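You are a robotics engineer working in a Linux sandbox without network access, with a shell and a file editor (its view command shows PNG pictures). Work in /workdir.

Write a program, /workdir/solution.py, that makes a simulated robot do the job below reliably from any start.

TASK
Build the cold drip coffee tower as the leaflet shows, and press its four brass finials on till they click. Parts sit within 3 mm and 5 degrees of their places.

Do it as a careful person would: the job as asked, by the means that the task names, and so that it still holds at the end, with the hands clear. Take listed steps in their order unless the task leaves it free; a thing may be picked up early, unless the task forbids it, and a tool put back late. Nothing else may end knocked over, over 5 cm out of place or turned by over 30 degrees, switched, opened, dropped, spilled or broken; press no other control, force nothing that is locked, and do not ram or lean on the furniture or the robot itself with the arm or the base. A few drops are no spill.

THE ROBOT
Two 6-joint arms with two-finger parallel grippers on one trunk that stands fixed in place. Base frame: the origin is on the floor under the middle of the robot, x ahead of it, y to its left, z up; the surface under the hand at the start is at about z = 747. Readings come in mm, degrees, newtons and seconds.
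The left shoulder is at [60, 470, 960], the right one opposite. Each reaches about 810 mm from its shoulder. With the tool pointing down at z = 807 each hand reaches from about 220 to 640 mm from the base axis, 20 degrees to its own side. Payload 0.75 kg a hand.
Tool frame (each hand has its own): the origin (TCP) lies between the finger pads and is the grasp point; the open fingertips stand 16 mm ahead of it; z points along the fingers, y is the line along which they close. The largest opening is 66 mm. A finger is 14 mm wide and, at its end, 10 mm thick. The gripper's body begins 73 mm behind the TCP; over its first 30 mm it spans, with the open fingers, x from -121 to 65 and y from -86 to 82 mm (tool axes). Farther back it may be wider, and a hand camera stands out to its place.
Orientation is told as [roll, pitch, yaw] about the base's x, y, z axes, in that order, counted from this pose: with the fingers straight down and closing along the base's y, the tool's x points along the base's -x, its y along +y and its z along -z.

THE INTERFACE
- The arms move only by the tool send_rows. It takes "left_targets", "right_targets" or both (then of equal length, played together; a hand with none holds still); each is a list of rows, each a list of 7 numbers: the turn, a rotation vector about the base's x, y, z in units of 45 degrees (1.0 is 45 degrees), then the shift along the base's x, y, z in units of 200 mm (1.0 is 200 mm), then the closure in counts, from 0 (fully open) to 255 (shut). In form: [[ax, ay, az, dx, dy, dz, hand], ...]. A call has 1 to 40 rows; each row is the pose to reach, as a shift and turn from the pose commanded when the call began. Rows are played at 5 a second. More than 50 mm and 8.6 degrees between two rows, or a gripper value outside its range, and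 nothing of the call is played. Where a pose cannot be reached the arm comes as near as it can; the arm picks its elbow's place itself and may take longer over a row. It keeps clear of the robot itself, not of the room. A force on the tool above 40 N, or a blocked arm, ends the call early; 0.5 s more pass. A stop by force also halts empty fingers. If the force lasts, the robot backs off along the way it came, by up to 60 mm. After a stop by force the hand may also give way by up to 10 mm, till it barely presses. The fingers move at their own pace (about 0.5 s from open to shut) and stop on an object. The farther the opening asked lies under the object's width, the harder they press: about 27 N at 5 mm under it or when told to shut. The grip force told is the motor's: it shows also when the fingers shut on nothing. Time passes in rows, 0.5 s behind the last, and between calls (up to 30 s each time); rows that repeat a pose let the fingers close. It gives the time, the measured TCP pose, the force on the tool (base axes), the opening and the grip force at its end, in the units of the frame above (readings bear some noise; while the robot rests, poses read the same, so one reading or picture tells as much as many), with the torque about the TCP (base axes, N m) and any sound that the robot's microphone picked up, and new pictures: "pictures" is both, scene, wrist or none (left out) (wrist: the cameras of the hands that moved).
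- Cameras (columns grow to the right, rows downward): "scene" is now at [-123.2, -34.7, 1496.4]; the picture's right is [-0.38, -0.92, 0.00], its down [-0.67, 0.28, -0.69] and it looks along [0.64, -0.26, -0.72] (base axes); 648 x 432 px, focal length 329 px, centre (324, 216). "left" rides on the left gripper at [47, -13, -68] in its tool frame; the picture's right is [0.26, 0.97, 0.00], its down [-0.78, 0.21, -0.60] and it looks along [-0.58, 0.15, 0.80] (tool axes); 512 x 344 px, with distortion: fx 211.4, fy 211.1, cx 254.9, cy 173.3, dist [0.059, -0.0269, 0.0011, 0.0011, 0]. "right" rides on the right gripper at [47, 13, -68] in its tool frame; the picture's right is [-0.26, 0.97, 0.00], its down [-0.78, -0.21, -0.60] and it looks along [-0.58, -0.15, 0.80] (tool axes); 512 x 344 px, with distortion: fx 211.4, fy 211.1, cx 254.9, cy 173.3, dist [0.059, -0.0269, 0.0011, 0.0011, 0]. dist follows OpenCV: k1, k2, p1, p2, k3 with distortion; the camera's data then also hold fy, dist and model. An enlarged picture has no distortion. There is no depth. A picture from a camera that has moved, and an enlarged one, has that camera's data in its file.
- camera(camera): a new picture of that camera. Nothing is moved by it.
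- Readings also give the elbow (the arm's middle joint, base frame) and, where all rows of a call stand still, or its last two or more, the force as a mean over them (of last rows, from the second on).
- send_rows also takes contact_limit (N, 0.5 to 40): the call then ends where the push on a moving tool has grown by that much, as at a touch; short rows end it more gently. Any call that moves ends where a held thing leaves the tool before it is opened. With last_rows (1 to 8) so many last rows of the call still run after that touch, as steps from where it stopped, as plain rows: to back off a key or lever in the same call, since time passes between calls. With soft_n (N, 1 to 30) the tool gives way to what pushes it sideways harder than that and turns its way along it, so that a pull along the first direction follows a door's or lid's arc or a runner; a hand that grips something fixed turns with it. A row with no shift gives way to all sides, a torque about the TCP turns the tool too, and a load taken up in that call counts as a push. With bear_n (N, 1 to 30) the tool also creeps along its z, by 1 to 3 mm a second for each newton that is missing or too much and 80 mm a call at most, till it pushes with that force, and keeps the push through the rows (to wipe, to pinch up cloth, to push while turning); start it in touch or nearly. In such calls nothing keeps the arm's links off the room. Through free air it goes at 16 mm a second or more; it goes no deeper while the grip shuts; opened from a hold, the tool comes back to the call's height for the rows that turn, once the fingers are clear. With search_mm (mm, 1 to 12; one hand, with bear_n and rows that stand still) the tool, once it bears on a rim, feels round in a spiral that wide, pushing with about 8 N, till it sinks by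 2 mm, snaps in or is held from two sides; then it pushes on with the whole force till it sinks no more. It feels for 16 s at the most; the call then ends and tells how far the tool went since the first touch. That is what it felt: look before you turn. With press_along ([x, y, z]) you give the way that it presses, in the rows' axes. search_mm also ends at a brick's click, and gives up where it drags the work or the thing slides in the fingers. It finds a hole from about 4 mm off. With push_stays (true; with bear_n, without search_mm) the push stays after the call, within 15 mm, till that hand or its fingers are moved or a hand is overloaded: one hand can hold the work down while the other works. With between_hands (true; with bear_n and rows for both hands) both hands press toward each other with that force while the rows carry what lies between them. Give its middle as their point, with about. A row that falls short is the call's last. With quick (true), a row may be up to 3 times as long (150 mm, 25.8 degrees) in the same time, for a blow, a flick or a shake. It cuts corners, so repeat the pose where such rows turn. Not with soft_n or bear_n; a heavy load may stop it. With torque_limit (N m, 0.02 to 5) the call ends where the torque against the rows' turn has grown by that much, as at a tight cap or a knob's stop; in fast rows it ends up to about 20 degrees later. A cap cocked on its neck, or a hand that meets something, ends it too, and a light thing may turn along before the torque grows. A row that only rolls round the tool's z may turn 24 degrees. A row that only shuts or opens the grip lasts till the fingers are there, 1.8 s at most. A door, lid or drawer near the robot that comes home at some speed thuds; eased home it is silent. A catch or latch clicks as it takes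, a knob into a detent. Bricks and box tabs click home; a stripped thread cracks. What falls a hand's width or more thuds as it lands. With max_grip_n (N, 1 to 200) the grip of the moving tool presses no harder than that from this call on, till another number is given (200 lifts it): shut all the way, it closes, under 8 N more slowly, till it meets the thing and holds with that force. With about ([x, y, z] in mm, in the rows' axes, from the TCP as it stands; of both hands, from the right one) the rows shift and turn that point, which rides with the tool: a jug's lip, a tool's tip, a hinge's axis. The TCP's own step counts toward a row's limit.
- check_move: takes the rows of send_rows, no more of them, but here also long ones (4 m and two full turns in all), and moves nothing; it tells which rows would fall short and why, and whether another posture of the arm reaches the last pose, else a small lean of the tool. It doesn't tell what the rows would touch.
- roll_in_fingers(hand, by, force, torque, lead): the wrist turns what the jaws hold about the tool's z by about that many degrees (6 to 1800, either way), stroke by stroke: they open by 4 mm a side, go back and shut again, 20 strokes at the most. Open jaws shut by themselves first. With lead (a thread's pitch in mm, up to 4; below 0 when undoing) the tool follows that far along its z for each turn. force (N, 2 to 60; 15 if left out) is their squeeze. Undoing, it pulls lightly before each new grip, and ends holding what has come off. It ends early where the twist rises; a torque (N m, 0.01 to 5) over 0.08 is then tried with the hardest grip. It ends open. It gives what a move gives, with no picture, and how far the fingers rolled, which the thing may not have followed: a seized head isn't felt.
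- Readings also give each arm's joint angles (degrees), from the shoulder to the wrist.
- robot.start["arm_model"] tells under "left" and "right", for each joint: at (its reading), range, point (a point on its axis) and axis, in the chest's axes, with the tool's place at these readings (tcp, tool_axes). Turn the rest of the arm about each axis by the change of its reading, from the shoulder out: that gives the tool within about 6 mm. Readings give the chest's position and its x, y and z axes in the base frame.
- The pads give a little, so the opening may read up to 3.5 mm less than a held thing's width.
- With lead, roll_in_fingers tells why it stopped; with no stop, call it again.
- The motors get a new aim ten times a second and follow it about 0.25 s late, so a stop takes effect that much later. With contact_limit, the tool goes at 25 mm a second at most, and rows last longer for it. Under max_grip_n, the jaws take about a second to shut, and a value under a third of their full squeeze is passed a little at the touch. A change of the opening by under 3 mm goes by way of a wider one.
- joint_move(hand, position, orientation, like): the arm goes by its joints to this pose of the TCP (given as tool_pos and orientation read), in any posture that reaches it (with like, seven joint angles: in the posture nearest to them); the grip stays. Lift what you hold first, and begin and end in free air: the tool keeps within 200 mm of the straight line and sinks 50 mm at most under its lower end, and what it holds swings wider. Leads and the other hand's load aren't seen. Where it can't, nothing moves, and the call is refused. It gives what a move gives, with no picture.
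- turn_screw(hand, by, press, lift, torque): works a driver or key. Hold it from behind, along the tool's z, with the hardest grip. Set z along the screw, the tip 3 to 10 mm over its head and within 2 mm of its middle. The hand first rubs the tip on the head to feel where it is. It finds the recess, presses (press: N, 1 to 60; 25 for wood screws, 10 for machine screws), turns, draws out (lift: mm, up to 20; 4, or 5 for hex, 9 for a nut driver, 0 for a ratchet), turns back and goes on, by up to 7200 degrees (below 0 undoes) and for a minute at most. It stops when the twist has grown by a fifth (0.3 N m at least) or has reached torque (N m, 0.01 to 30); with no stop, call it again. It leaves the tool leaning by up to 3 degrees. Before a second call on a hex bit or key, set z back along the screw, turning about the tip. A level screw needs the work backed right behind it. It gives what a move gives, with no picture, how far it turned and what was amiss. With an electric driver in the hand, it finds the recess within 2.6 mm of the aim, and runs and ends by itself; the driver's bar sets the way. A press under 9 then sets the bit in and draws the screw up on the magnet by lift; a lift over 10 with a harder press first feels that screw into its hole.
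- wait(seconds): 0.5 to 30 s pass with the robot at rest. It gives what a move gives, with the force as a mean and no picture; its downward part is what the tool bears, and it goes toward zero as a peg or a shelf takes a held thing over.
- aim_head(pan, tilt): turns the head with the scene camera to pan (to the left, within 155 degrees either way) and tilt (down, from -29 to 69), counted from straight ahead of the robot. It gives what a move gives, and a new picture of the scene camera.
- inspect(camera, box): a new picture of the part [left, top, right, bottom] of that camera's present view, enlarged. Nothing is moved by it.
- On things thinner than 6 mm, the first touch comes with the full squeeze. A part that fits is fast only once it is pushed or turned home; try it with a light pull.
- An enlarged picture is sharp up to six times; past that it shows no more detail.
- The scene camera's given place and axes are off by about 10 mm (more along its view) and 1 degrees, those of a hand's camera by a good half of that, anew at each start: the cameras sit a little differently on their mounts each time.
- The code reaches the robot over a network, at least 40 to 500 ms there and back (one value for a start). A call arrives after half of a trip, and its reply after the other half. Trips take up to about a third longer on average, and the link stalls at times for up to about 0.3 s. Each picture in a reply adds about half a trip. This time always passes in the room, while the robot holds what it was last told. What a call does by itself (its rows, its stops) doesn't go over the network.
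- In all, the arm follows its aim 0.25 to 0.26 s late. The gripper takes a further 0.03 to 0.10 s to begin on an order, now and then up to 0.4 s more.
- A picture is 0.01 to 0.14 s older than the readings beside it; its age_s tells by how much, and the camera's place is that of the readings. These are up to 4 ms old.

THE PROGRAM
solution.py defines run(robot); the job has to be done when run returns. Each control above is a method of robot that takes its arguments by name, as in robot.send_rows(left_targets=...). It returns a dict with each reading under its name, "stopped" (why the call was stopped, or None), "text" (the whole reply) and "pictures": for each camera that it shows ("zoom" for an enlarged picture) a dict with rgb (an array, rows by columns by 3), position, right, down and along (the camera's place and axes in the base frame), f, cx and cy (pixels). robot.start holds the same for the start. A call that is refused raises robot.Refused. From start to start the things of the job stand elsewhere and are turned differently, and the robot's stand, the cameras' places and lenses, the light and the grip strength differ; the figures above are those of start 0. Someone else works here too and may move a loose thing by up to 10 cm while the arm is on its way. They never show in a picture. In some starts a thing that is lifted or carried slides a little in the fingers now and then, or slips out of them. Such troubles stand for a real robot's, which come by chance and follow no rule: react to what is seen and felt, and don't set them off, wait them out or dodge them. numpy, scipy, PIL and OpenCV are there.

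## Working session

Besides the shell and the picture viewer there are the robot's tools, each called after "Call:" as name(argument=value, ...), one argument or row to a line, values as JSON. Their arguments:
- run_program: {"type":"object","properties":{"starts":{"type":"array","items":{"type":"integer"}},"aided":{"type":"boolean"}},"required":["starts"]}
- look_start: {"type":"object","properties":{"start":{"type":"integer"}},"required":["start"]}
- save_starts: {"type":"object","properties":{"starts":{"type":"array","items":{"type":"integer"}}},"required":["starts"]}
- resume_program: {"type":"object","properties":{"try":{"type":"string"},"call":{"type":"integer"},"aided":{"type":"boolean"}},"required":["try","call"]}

Start 0 reads:
t: 0.0
left_tool_pos: [353.8, -3.2, 961.8]
left_orientation: [0.9, 0.5, -0.1]
left_contact_force: [-1.5, 1.5, -0.3]
left_ft_torque: [-0.05, -0.04, -0.01]
left_grip_width: 66.1
left_grasp_force: 0.0
left_joint angles: [58.2, 48.6, 0.0, 32.3, 0.0, 100.1, 58.1]
left_elbow: [199.2, 246.0, 1115.7]
right_tool_pos: [399.7, -381.2, 1026.6]
right_orientation: [-0.1, 0.5, 0.1]
right_contact_force: [0.4, -0.4, 0.3]
right_ft_torque: [-0.04, 0.05, -0.04]
right_grip_width: 65.9
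right_grasp_force: 0.1
right_joint angles: [14.6, -0.8, 0.0, 97.5, 0.0, 83.9, 14.5]
right_elbow: [113.0, -455.2, 1260.4]
chest position: [-0.1, 0.0, 960.1]
chest axes: [[1.0, 0.0, 0.0], [0.0, 1.0, 0.0], [0.0, 0.0, 1.0]]
head pan, tilt: [-22.5, 46.2]
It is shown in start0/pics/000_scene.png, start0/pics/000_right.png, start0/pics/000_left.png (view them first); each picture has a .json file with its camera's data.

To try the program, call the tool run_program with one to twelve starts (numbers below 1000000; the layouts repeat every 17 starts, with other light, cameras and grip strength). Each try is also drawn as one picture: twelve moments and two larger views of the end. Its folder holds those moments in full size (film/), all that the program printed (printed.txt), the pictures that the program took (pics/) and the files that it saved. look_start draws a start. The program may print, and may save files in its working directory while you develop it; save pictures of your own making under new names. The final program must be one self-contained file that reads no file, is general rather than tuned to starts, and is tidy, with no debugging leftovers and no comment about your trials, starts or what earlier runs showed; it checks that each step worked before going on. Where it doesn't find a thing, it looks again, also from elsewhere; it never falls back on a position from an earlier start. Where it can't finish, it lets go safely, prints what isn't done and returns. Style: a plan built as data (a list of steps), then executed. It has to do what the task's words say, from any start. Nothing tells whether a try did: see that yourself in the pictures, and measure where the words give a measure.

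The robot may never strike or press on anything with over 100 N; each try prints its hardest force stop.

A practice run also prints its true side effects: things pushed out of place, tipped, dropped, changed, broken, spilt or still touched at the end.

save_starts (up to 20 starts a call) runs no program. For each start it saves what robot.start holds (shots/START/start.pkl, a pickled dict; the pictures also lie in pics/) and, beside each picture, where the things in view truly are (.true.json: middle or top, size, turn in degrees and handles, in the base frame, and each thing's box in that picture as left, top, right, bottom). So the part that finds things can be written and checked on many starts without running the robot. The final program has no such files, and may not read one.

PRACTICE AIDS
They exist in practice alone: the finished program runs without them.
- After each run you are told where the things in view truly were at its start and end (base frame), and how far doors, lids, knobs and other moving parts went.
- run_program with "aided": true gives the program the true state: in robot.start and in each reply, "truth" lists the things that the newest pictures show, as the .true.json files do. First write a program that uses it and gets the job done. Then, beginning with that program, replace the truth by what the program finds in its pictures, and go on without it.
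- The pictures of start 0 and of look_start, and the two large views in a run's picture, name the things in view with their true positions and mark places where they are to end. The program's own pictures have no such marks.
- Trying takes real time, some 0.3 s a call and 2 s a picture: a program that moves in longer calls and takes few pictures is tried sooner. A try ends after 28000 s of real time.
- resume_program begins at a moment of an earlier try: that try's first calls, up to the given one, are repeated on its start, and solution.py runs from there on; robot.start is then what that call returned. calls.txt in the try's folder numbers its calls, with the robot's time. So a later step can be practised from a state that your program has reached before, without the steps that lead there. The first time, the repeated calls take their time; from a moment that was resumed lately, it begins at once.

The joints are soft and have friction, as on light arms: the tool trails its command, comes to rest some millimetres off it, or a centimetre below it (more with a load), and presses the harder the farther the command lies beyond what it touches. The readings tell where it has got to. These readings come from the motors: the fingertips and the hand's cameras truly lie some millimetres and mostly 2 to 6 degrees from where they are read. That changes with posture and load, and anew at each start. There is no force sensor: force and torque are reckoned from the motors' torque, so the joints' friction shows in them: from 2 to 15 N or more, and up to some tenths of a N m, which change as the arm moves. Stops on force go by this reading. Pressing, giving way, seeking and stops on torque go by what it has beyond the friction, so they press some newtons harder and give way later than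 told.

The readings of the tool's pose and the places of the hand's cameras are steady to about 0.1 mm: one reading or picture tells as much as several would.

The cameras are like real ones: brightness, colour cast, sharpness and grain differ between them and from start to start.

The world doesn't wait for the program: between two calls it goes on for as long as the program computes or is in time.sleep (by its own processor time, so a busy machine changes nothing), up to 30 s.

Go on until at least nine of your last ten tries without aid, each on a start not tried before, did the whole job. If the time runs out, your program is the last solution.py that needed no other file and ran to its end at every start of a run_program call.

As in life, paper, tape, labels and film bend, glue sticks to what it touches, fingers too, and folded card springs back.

```bash
cd /workdir; ls -laR . | head -50; cat start0/pics/*.json; nproc; free -g; python3 -c "import cv2, numpy, scipy; print(cv2.__version__, numpy.__version__, scipy.__version__)"; pip list 2>/dev/null
```

```text
.:
total 16
drwxr-xr-x  4 agent agent 4096 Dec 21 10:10 .
drwxr-xr-x 22 root  root  4096 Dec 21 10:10 ..
drwxr-xr-x  2 agent agent 4096 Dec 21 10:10 pics
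drwxr-xr-x  3 agent agent 4096 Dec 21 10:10 start0

./pics:
total 8
drwxr-xr-x 2 agent agent 4096 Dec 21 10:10 .
drwxr-xr-x 4 agent agent 4096 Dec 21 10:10 ..

./start0:
total 12
drwxr-xr-x 3 agent agent 4096 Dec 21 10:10 .
drwxr-xr-x 4 agent agent 4096 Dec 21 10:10 ..
drwxr-xr-x 2 agent agent 4096 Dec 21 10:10 pics

./start0/pics:
total 972
drwxr-xr-x 2 agent agent   4096 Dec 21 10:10 .
drwxr-xr-x 3 agent agent   4096 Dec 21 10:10 ..
-rw-r--r-- 1 agent agent    273 Jan  1  1970 000_left.json
-rw-r--r-- 1 agent agent 236664 Jan  1  1970 000_left.png
-rw-r--r-- 1 agent agent    276 Jan  1  1970 000_right.json
-rw-r--r-- 1 agent agent 241272 Jan  1  1970 000_right.png
-rw-r--r-- 1 agent agent    197 Jan  1  1970 000_scene.json
-rw-r--r-- 1 agent agent 493510 Jan  1  1970 000_scene.png
{"position": [306.7, -16.7, 1028.9], "right": [-0.2544, 0.9669, 0.0169], "down": [0.7801, 0.1948, 0.5945], "along": [0.5716, 0.1645, -0.8039], "f": 211.4, "cx": 254.9, "cy": 173.3, "fy": 211.1, "dist": [0.059, -0.0269, 0.0011, 0.0011, 0], "model": "radial", "age_s": 0.026}{"position": [352.1, -367.5, 1094.5], "right": [0.2552, 0.9669, -0.0028], "down": [0.7803, -0.2043, 0.5911], "along": [0.5709, -0.1532, -0.8066], "f": 211.4, "cx": 254.9, "cy": 173.3, "fy": 211.1, "dist": [0.059, -0.0269, 0.0011, 0.0011, 0], "model": "radial", "age_s": 0.036}{"position": [-123.2, -34.7, 1496.4], "right": [-0.3826, -0.9239, 0.0], "down": [-0.6671, 0.2763, -0.6918], "along": [0.6392, -0.2647, -0.7221], "f": 328.8, "cx": 324.0, "cy": 216.0, "age_s": 0.05}2
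               total        used        free      shared  buff/cache   available
Mem:               3           0           3           0           0           3
Swap:              0           0           0
4.12.0 2.3.5 1.16.1
```

View /workdir/start0/pics/000_scene.png

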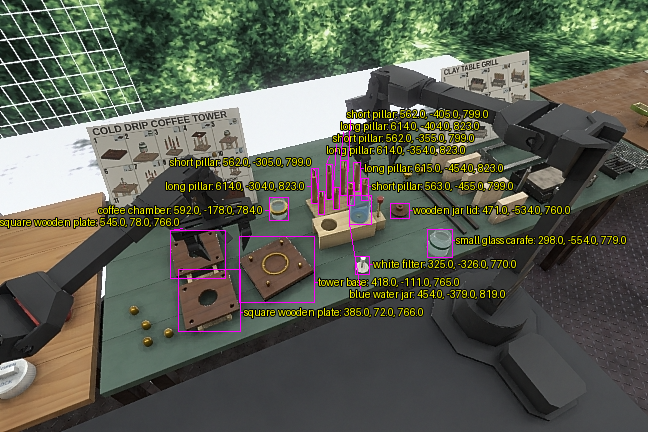

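View /workdir/start0/pics/000_right.png

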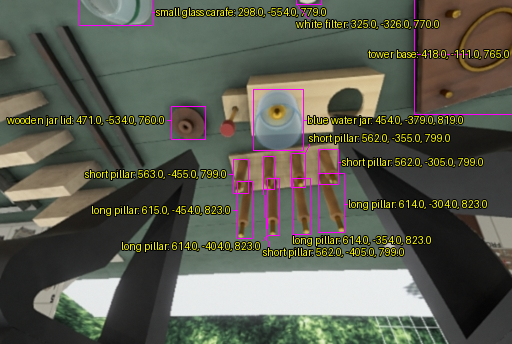

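View /workdir/start0/pics/000_left.png

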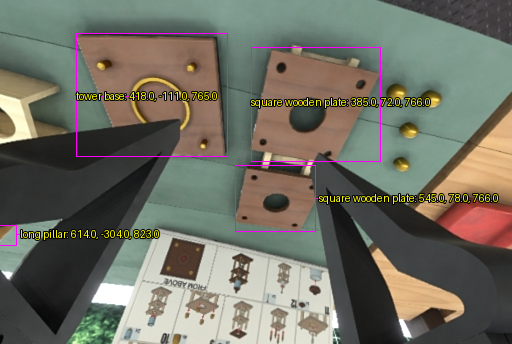

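Call:
save_starts(
  starts=[0,1,2,3,4,5,6,7,8,9,10,11,12,13,14,15,16],
)

```text
shots/0: start.pkl, pics/000_scene.true.json, pics/000_right.true.json, pics/000_left.true.json
shots/1: start.pkl, pics/000_scene.true.json, pics/000_right.true.json, pics/000_left.true.json
shots/2: start.pkl, pics/000_scene.true.json, pics/000_right.true.json, pics/000_left.true.json
shots/3: start.pkl, pics/000_scene.true.json, pics/000_right.true.json, pics/000_left.true.json
shots/4: start.pkl, pics/000_scene.true.json, pics/000_right.true.json, pics/000_left.true.json
shots/5: start.pkl, pics/000_scene.true.json, pics/000_right.true.json, pics/000_left.true.json
shots/6: start.pkl, pics/000_scene.true.json, pics/000_right.true.json, pics/000_left.true.json
shots/7: start.pkl, pics/000_scene.true.json, pics/000_right.true.json, pics/000_left.true.json
shots/8: start.pkl, pics/000_scene.true.json, pics/000_right.true.json, pics/000_left.true.json
shots/9: start.pkl, pics/000_scene.true.json, pics/000_right.true.json, pics/000_left.true.json
shots/10: start.pkl, pics/000_scene.true.json, pics/000_right.true.json, pics/000_left.true.json
shots/11: start.pkl, pics/000_scene.true.json, pics/000_right.true.json, pics/000_left.true.json
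shots/12: start.pkl, pics/000_scene.true.json, pics/000_right.true.json, pics/000_left.true.json
shots/13: start.pkl, pics/000_scene.true.json, pics/000_right.true.json, pics/000_left.true.json
shots/14: start.pkl, pics/000_scene.true.json, pics/000_right.true.json, pics/000_left.true.json
shots/15: start.pkl, pics/000_scene.true.json, pics/000_right.true.json, pics/000_left.true.json
shots/16: start.pkl, pics/000_scene.true.json, pics/000_right.true.json, pics/000_left.true.json
```

```bash
cd /workdir; ls shots shots/0 shots/0/pics; cat shots/0/pics/000_scene.true.json; python3 -c "
import pickle
d=pickle.load(open('shots/0/start.pkl','rb'))
for k,v in d.items():
    if k!='pictures': print(k, v)
"
```

```text
shots:
0
1
10
11
12
13
14
15
16
2
3
4
5
6
7
8
9

shots/0:
pics
start.pkl

shots/0/pics:
000_left.json
000_left.png
000_left.true.json
000_right.json
000_right.png
000_right.true.json
000_scene.json
000_scene.png
000_scene.true.json
{"time_s": 0.0, "things": [{"name": "tower base", "centre": [418.0, -111.0, 765.0], "size": [150.0, 150.0, 36.0], "yaw": 102.0, "tilt": 0, "foot_top_z": [747.0, 783.0], "box": [239, 236, 314, 302]}, {"name": "long pillar", "centre": [614.0, -304.0, 823.0], "size": [19.0, 19.0, 132.0], "yaw": -90.0, "tilt": 0, "foot_top_z": [757.0, 889.0], "box": [311, 168, 318, 203]}, {"name": "short pillar", "centre": [562.0, -305.0, 799.0], "size": [19.0, 19.0, 85.0], "yaw": -90.0, "tilt": 0, "foot_top_z": [757.0, 842.0], "box": [318, 191, 324, 214]}, {"name": "long pillar", "centre": [614.0, -354.0, 823.0], "size": [19.0, 19.0, 132.0], "yaw": -90.0, "tilt": 0, "foot_top_z": [757.0, 889.0], "box": [326, 164, 332, 199]}, {"name": "short pillar", "centre": [562.0, -355.0, 799.0], "size": [19.0, 19.0, 85.0], "yaw": -90.0, "tilt": 0, "foot_top_z": [757.0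, 842.0], "box": [333, 187, 339, 209]}, {"name": "long pillar", "centre": [614.0, -404.0, 823.0], "size": [19.0, 19.0, 132.0], "yaw": -90.0, "tilt": 0, "foot_top_z": [757.0, 889.0], "box": [340, 160, 347, 195]}, {"name": "short pillar", "centre": [562.0, -405.0, 799.0], "size": [19.0, 19.0, 85.0], "yaw": -90.0, "tilt": 0, "foot_top_z": [757.0, 842.0], "box": [347, 182, 354, 205]}, {"name": "long pillar", "centre": [615.0, -454.0, 823.0], "size": [19.0, 19.0, 132.0], "yaw": -90.0, "tilt": 0, "foot_top_z": [757.0, 889.0], "box": [353, 162, 360, 191]}, {"name": "short pillar", "centre": [563.0, -455.0, 799.0], "size": [19.0, 19.0, 85.0], "yaw": -90.0, "tilt": 0, "foot_top_z": [757.0, 842.0], "box": [361, 178, 368, 200]}, {"name": "square wooden plate", "centre": [385.0, 72.0, 766.0], "size": [126.0, 126.0, 10.0], "yaw": -88.0, "tilt": 0, "foot_top_z": [761.0, 771.0], "box": [178, 269, 240, 331]}, {"name": "square wooden plate", "centre": [545.0, 78.0, 766.0], "size": [126.0, 126.0, 10.0], "yaw": -88.0, "tilt": 0, "foot_top_z": [761.0, 771.0], "box": [170, 230, 225, 278]}, {"name": "small glass carafe", "centre": [298.0, -554.0, 779.0], "size": [58.0, 58.0, 65.0], "yaw": 147.0, "tilt": 0, "foot_top_z": [747.0, 812.0], "box": [427, 229, 452, 257]}, {"name": "coffee chamber", "centre": [592.0, -178.0, 784.0], "size": [56.0, 56.0, 74.0], "yaw": -43.0, "tilt": 0, "foot_top_z": [747.0, 821.0], "box": [269, 197, 288, 220]}, {"name": "white filter", "centre": [325.0, -326.0, 770.0], "size": [36.0, 36.0, 47.0], "yaw": 116.0, "tilt": 0, "foot_top_z": [747.0, 794.0], "box": [355, 256, 369, 274]}, {"name": "blue water jar", "centre": [454.0, -379.0, 819.0], "size": [58.0, 58.0, 92.0], "yaw": -95.0, "tilt": 0, "foot_top_z": [773.0, 865.0], "box": [349, 195, 371, 224]}, {"name": "wooden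 jar lid", "centre": [471.0, -534.0, 760.0], "size": [58.0, 58.0, 26.0], "yaw": 165.0, "tilt": 0, "foot_top_z": [747.0, 773.0], "box": [390, 203, 409, 218]}]}stopped None
text t: 0.0
left_tool_pos: [353.8, -3.2, 961.8]
left_orientation: [0.9, 0.5, -0.1]
left_contact_force: [-1.5, 1.5, -0.3]
left_ft_torque: [-0.05, -0.04, -0.01]
left_grip_width: 66.1
left_grasp_force: 0.0
left_joint angles: [58.2, 48.6, 0.0, 32.3, 0.0, 100.1, 58.1]
left_elbow: [199.2, 246.0, 1115.7]
right_tool_pos: [399.7, -381.2, 1026.6]
right_orientation: [-0.1, 0.5, 0.1]
right_contact_force: [0.4, -0.4, 0.3]
right_ft_torque: [-0.04, 0.05, -0.04]
right_grip_width: 65.9
right_grasp_force: 0.1
right_joint angles: [14.6, -0.8, 0.0, 97.5, 0.0, 83.9, 14.5]
right_elbow: [113.0, -455.2, 1260.4]
chest position: [-0.1, 0.0, 960.1]
chest axes: [[1.0, 0.0, 0.0], [0.0, 1.0, 0.0], [0.0, 0.0, 1.0]]
head pan, tilt: [-22.5, 46.2]
t 0.0
left_tool_pos [353.8, -3.2, 961.8]
left_orientation [0.9, 0.5, -0.1]
left_contact_force [-1.5, 1.5, -0.3]
left_ft_torque [-0.05, -0.04, -0.01]
left_grip_width 66.1
left_grasp_force 0.0
left_joint angles [58.2, 48.6, 0.0, 32.3, 0.0, 100.1, 58.1]
left_elbow [199.2, 246.0, 1115.7]
right_tool_pos [399.7, -381.2, 1026.6]
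right_orientation [-0.1, 0.5, 0.1]
right_contact_force [0.4, -0.4, 0.3]
right_ft_torque [-0.04, 0.05, -0.04]
right_grip_width 65.9
right_grasp_force 0.1
right_joint angles [14.6, -0.8, 0.0, 97.5, 0.0, 83.9, 14.5]
right_elbow [113.0, -455.2, 1260.4]
chest position [-0.1, 0.0, 960.1]
chest axes [[1.0, 0.0, 0.0], [0.0, 1.0, 0.0], [0.0, 0.0, 1.0]]
head pan, tilt [-22.5, 46.2]
arm_model {'left': {'at': [58.19, 48.58, 0.0, 32.34, 0.0, 100.09, 58.08], 'range': [[-175.0, 175.0], [-104.0, 70.0], [0.0, 0.0], [2.0, 178.0], [-175.0, 175.0], [-105.0, 126.0], [-175.0, 175.0]], 'point': [[60.0, 470.0, -48.1], [60.0, 470.0, 0.0], [60.0, 470.0, 0.0], [199.4, 245.4, 153.8], [303.5, 77.5, 185.4], [355.5, -6.4, 201.2], [354.5, -4.8, 96.5]], 'axis': [[0.0, 0.0, -1.0], [0.8498, 0.5272, 0.0], [0.0, 0.0, 0.0], [0.8498, 0.5272, 0.0], [-0.5206, 0.8391, -0.1579], [0.8498, 0.5272, 0.0], [0.0093, -0.0149, 0.9998]], 'slides': [False, False, False, False, False, False, False], 'tcp': [353.7, -3.4, 1.5], 'tool_axes': [[-1.0, 0.001, 0.0085], [0.0011, 0.9999, 0.0149], [-0.0085, 0.0149, -0.9999]]}, 'right': {'at': [14.64, -0.85, 0.0, 97.47, 0.04, 83.95, 14.53], 'range': [[-175.0, 175.0], [-104.0, 70.0], [0.0, 0.0], [2.0, 178.0], [-175.0, 175.0], [-105.0, 126.0], [-175.0, 175.0]], 'point': [[60.0, -470.0, -48.0], [60.0, -470.0, 0.0], [60.0, -470.0, 0.0], [113.3, -456.1, 300.8], [305.5, -405.9, 277.8], [401.6, -380.8, 266.2], [400.6, -381.0, 161.5]], 'axis': [[0.0, 0.0, 1.0], [-0.2527, 0.9675, 0.0], [0.0, 0.0, 0.0], [-0.2527, 0.9675, 0.0], [0.9611, 0.251, -0.1154], [-0.2526, 0.9676, 0.0006], [-0.0098, -0.0019, -1.0]], 'slides': [False, False, False, False, False, False, False], 'tcp': [399.7, -381.1, 66.5], 'tool_axes': [[-1.0, -0.0011, 0.009], [-0.0011, 1.0, -0.0019], [-0.009, -0.0019, -1.0]]}}
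```

```bash
cd /workdir; python3 -c "
import cv2, numpy as np
ims=[cv2.imread(f'shots/{i}/pics/000_scene.png') for i in range(17)]
for k in range(3):
    sel=ims[k*6:k*6+6]
    while len(sel)<6: sel.append(ims[0]*0)
    cv2.imwrite(f'pics/all{k}.png', np.vstack([np.hstack(sel[i*2:i*2+2]) for i in range(3)]))
"
cat > solution.py <<'E'
def run(robot):
    r=robot.send_rows(left_targets=[[0,0,0,-0.05*i,0.22*i,0.05*i,0] for i in range(1,9)], right_targets=[[0,0,0,-0.05*i,-0.12*i,0.0*i,0] for i in range(1,9)], pictures='both')
    print(r['text'])
    r=robot.inspect(camera='scene', box=[80,100,260,220]); print(r['text'])
    r=robot.inspect(camera='scene', box=[85,115,175,175])
    r=robot.inspect(camera='scene', box=[160,105,250,165])
    r=robot.inspect(camera='scene', box=[90,155,180,215])
    r=robot.inspect(camera='scene', box=[165,145,255,205])
    r=robot.inspect(camera='scene', box=[120,220,320,353])
    r=robot.inspect(camera='scene', box=[260,150,460,283])
    r=robot.inspect(camera='scene', box=[300,165,408,237])
    r=robot.inspect(camera='scene', box=[350,215,458,287])
    r=robot.inspect(camera='scene', box=[220,190,328,262])
    r=robot.inspect(camera='scene', box=[220,232,328,304])
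    r=robot.inspect(camera='scene', box=[120,280,228,352])
E
```

```text
(no output)
```

Call:
run_program(
  starts=[0],
  aided=true,
)

```text
start 0: the program ran to its end; ended at 4 s after 13 calls; force stops 0; side effects: none; picture: runs/002_start0/film.png
truly, at the start (base frame, mm): tower base middle [418.0, -111.0, 765.0], turned 102.0 degrees; long pillar middle [614.0, -304.0, 823.0], turned -90.0 degrees; short pillar middle [562.0, -305.0, 799.0], turned -90.0 degrees; long pillar middle [614.0, -354.0, 823.0], turned -90.0 degrees; short pillar middle [562.0, -355.0, 799.0], turned -90.0 degrees; long pillar middle [614.0, -404.0, 823.0], turned -90.0 degrees; short pillar middle [562.0, -405.0, 799.0], turned -90.0 degrees; long pillar middle [615.0, -454.0, 823.0], turned -90.0 degrees; short pillar middle [563.0, -455.0, 799.0], turned -90.0 degrees; square wooden plate middle [385.0, 72.0, 766.0], turned -88.0 degrees; square wooden plate middle [545.0, 78.0, 766.0], turned -88.0 degrees; small glass carafe middle [298.0, -554.0, 779.0], turned 147.0 degrees; coffee chamber middle [592.0, -178.0, 784.0], turned -43.0 degrees; white filter middle [325.0, -326.0, 770.0], turned 116.0 degrees; blue water jar middle [454.0, -379.0, 819.0], turned -95.0 degrees; wooden jar lid middle [471.0, -534.0, 760.0], turned 165.0 degrees
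truly, at the end (base frame, mm): tower base middle [418.0, -111.0, 765.0], turned 102.0 degrees; long pillar middle [614.0, -304.0, 823.0], turned -90.0 degrees; short pillar middle [562.0, -305.0, 799.0], turned -90.0 degrees; long pillar middle [614.0, -354.0, 823.0], turned -90.0 degrees; short pillar middle [562.0, -355.0, 799.0], turned -90.0 degrees; long pillar middle [614.0, -404.0, 823.0], turned -90.0 degrees; short pillar middle [562.0, -405.0, 799.0], turned -90.0 degrees; long pillar middle [615.0, -454.0, 823.0], turned -90.0 degrees; short pillar middle [563.0, -455.0, 799.0], turned -90.0 degrees; square wooden plate middle [385.0, 72.0, 766.0], turned -88.0 degrees; square wooden plate middle [545.0, 78.0, 766.0], turned -88.0 degrees; small glass carafe middle [298.0, -554.0, 779.0], turned 147.0 degrees; coffee chamber middle [592.0, -178.0, 784.0], turned -43.0 degrees; white filter middle [325.0, -326.0, 770.0], turned 116.0 degrees; blue water jar middle [454.0, -379.0, 819.0], turned -95.0 degrees; wooden jar lid middle [471.0, -534.0, 760.0], turned 165.0 degrees
t: 2.2
left_tool_pos: [277.6, 345.1, 1047.9]
left_orientation: [-0.1, 0.2, -0.2]
left_contact_force: [6.4, -4.8, 2.8]
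left_ft_torque: [-0.09, -0.24, 0.01]
left_grip_width: 66.1
left_grasp_force: 0.1
left_joint angles: [29.8, -20.3, 0.0, 113.0, 0.2, 87.4, 29.5]
left_elbow: [19.2, 493.5, 1261.3]
right_tool_pos: [322.4, -572.3, 1024.2]
right_orientation: [0.7, 0.9, 0.2]
right_contact_force: [9.5, -3.1, 1.9]
right_ft_torque: [0.0, -0.13, 0.01]
right_grip_width: 65.9
right_grasp_force: 0.1
right_joint angles: [-21.5, -13.4, 0.0, 111.4, 0.3, 83.2, -21.8]
right_elbow: [50.8, -465.6, 1266.7]
left joints allow a turn about the tool's z of: [200.0, -140.0]
right joints allow a turn about the tool's z of: [190.0, -150.0]
chest position: [-0.1, 0.0, 960.1]
chest axes: [[1.0, 0.0, 0.0], [0.0, 1.0, 0.0], [0.0, 0.0, 1.0]]
head pan, tilt: [-22.5, 46.2]
3.60 times; it has an f, cx and cy of its own
```

View /workdir/pics/all0.png

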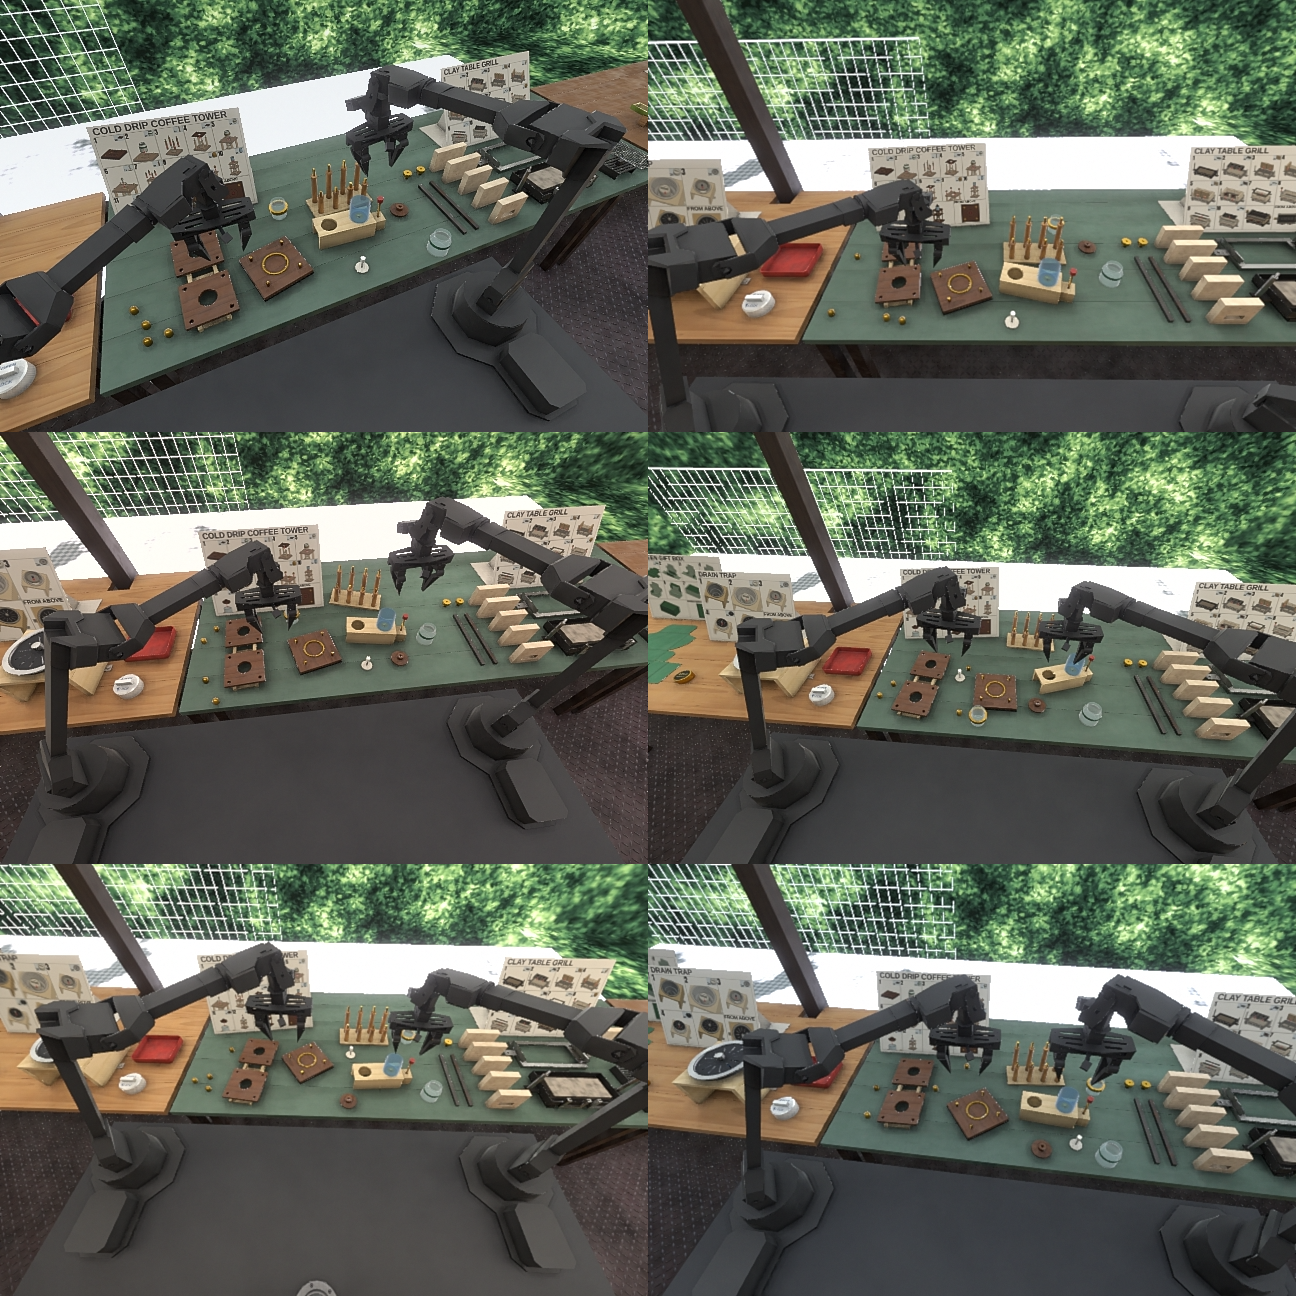

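```bash
cd /workdir; ls runs/002_start0 runs/002_start0/pics; cat runs/002_start0/calls.txt; cat runs/002_start0/pics/002*.json; python3 -c "
import cv2,glob
for f in sorted(glob.glob('runs/002_start0/pics/*.png')): print(f,cv2.imread(f).shape)"
```

```text
runs/002_start0:
calls.txt
film
film.png
pics
printed.txt
solution.py

runs/002_start0/pics:
000_left.json
000_left.png
000_right.json
000_right.png
000_scene.json
000_scene.png
001_left.json
001_left.png
001_right.json
001_right.png
001_scene.json
001_scene.png
002_zoom.json
002_zoom.png
003_zoom.json
003_zoom.png
004_zoom.json
004_zoom.png
005_zoom.json
005_zoom.png
006_zoom.json
006_zoom.png
007_zoom.json
007_zoom.png
008_zoom.json
008_zoom.png
009_zoom.json
009_zoom.png
010_zoom.json
010_zoom.png
011_zoom.json
011_zoom.png
012_zoom.json
012_zoom.png
013_zoom.json
013_zoom.png
1 2.2 s send_rows
2 2.5 s inspect
3 2.7 s inspect
4 2.8 s inspect
5 2.9 s inspect
6 3.1 s inspect
7 3.2 s inspect
8 3.4 s inspect
9 3.5 s inspect
10 3.6 s inspect
11 3.8 s inspect
12 3.9 s inspect
13 4.0 s inspect
{"position": [-123.2, -34.7, 1496.4], "right": [-0.3826, -0.9239, 0.0], "down": [-0.6671, 0.2763, -0.6918], "along": [0.6392, -0.2647, -0.7221], "f": 1183.6, "cx": 878.4, "cy": 417.6, "age_s": 0.033}runs/002_start0/pics/000_left.png (344, 512, 3)
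runs/002_start0/pics/000_right.png (344, 512, 3)
runs/002_start0/pics/000_scene.png (432, 648, 3)
runs/002_start0/pics/001_left.png (344, 512, 3)
runs/002_start0/pics/001_right.png (344, 512, 3)
runs/002_start0/pics/001_scene.png (432, 648, 3)
runs/002_start0/pics/002_zoom.png (432, 648, 3)
runs/002_start0/pics/003_zoom.png (432, 648, 3)
runs/002_start0/pics/004_zoom.png (432, 648, 3)
runs/002_start0/pics/005_zoom.png (432, 648, 3)
runs/002_start0/pics/006_zoom.png (432, 648, 3)
runs/002_start0/pics/007_zoom.png (432, 648, 3)
runs/002_start0/pics/008_zoom.png (432, 648, 3)
runs/002_start0/pics/009_zoom.png (432, 648, 3)
runs/002_start0/pics/010_zoom.png (432, 648, 3)
runs/002_start0/pics/011_zoom.png (432, 648, 3)
runs/002_start0/pics/012_zoom.png (432, 648, 3)
runs/002_start0/pics/013_zoom.png (432, 648, 3)
```

View /workdir/runs/002_start0/film.png

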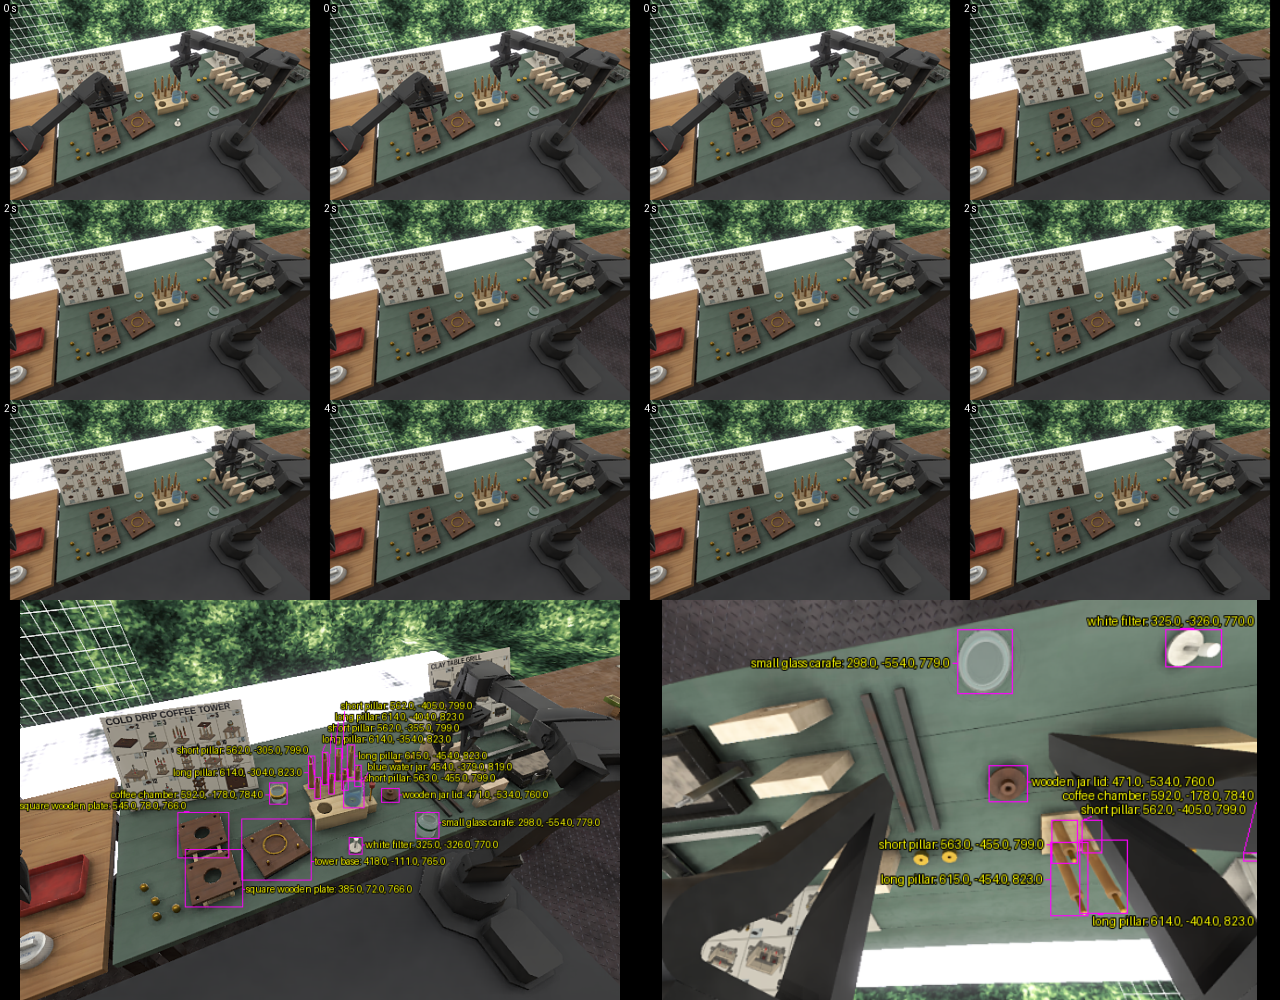

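```bash
cd /workdir; cat > mont.py <<'E'
import sys,cv2,numpy as np
out=sys.argv[1]; cols=int(sys.argv[2]); fs=sys.argv[3:]
ims=[cv2.imread(f) for f in fs]
h=max(i.shape[0] for i in ims); w=max(i.shape[1] for i in ims)
def pad(i,f):
    o=np.zeros((h,w,3),np.uint8); o[:i.shape[0],:i.shape[1]]=i
    cv2.putText(o,f.split('/')[-1][:-4],(3,12),0,0.45,(0,255,255),1); return o
ims=[pad(i,f) for i,f in zip(ims,fs)]
while len(ims)%cols: ims.append(ims[0]*0)
cv2.imwrite(out,np.vstack([np.hstack(ims[i:i+cols]) for i in range(0,len(ims),cols)]))
E
P=runs/002_start0/pics; python3 mont.py pics/a.png 2 $P/00[3-6]_zoom.png;  python3 mont.py pics/b.png 2 $P/00[89]_zoom.png $P/01[0-3]_zoom.png
```

```text
(no output)
```

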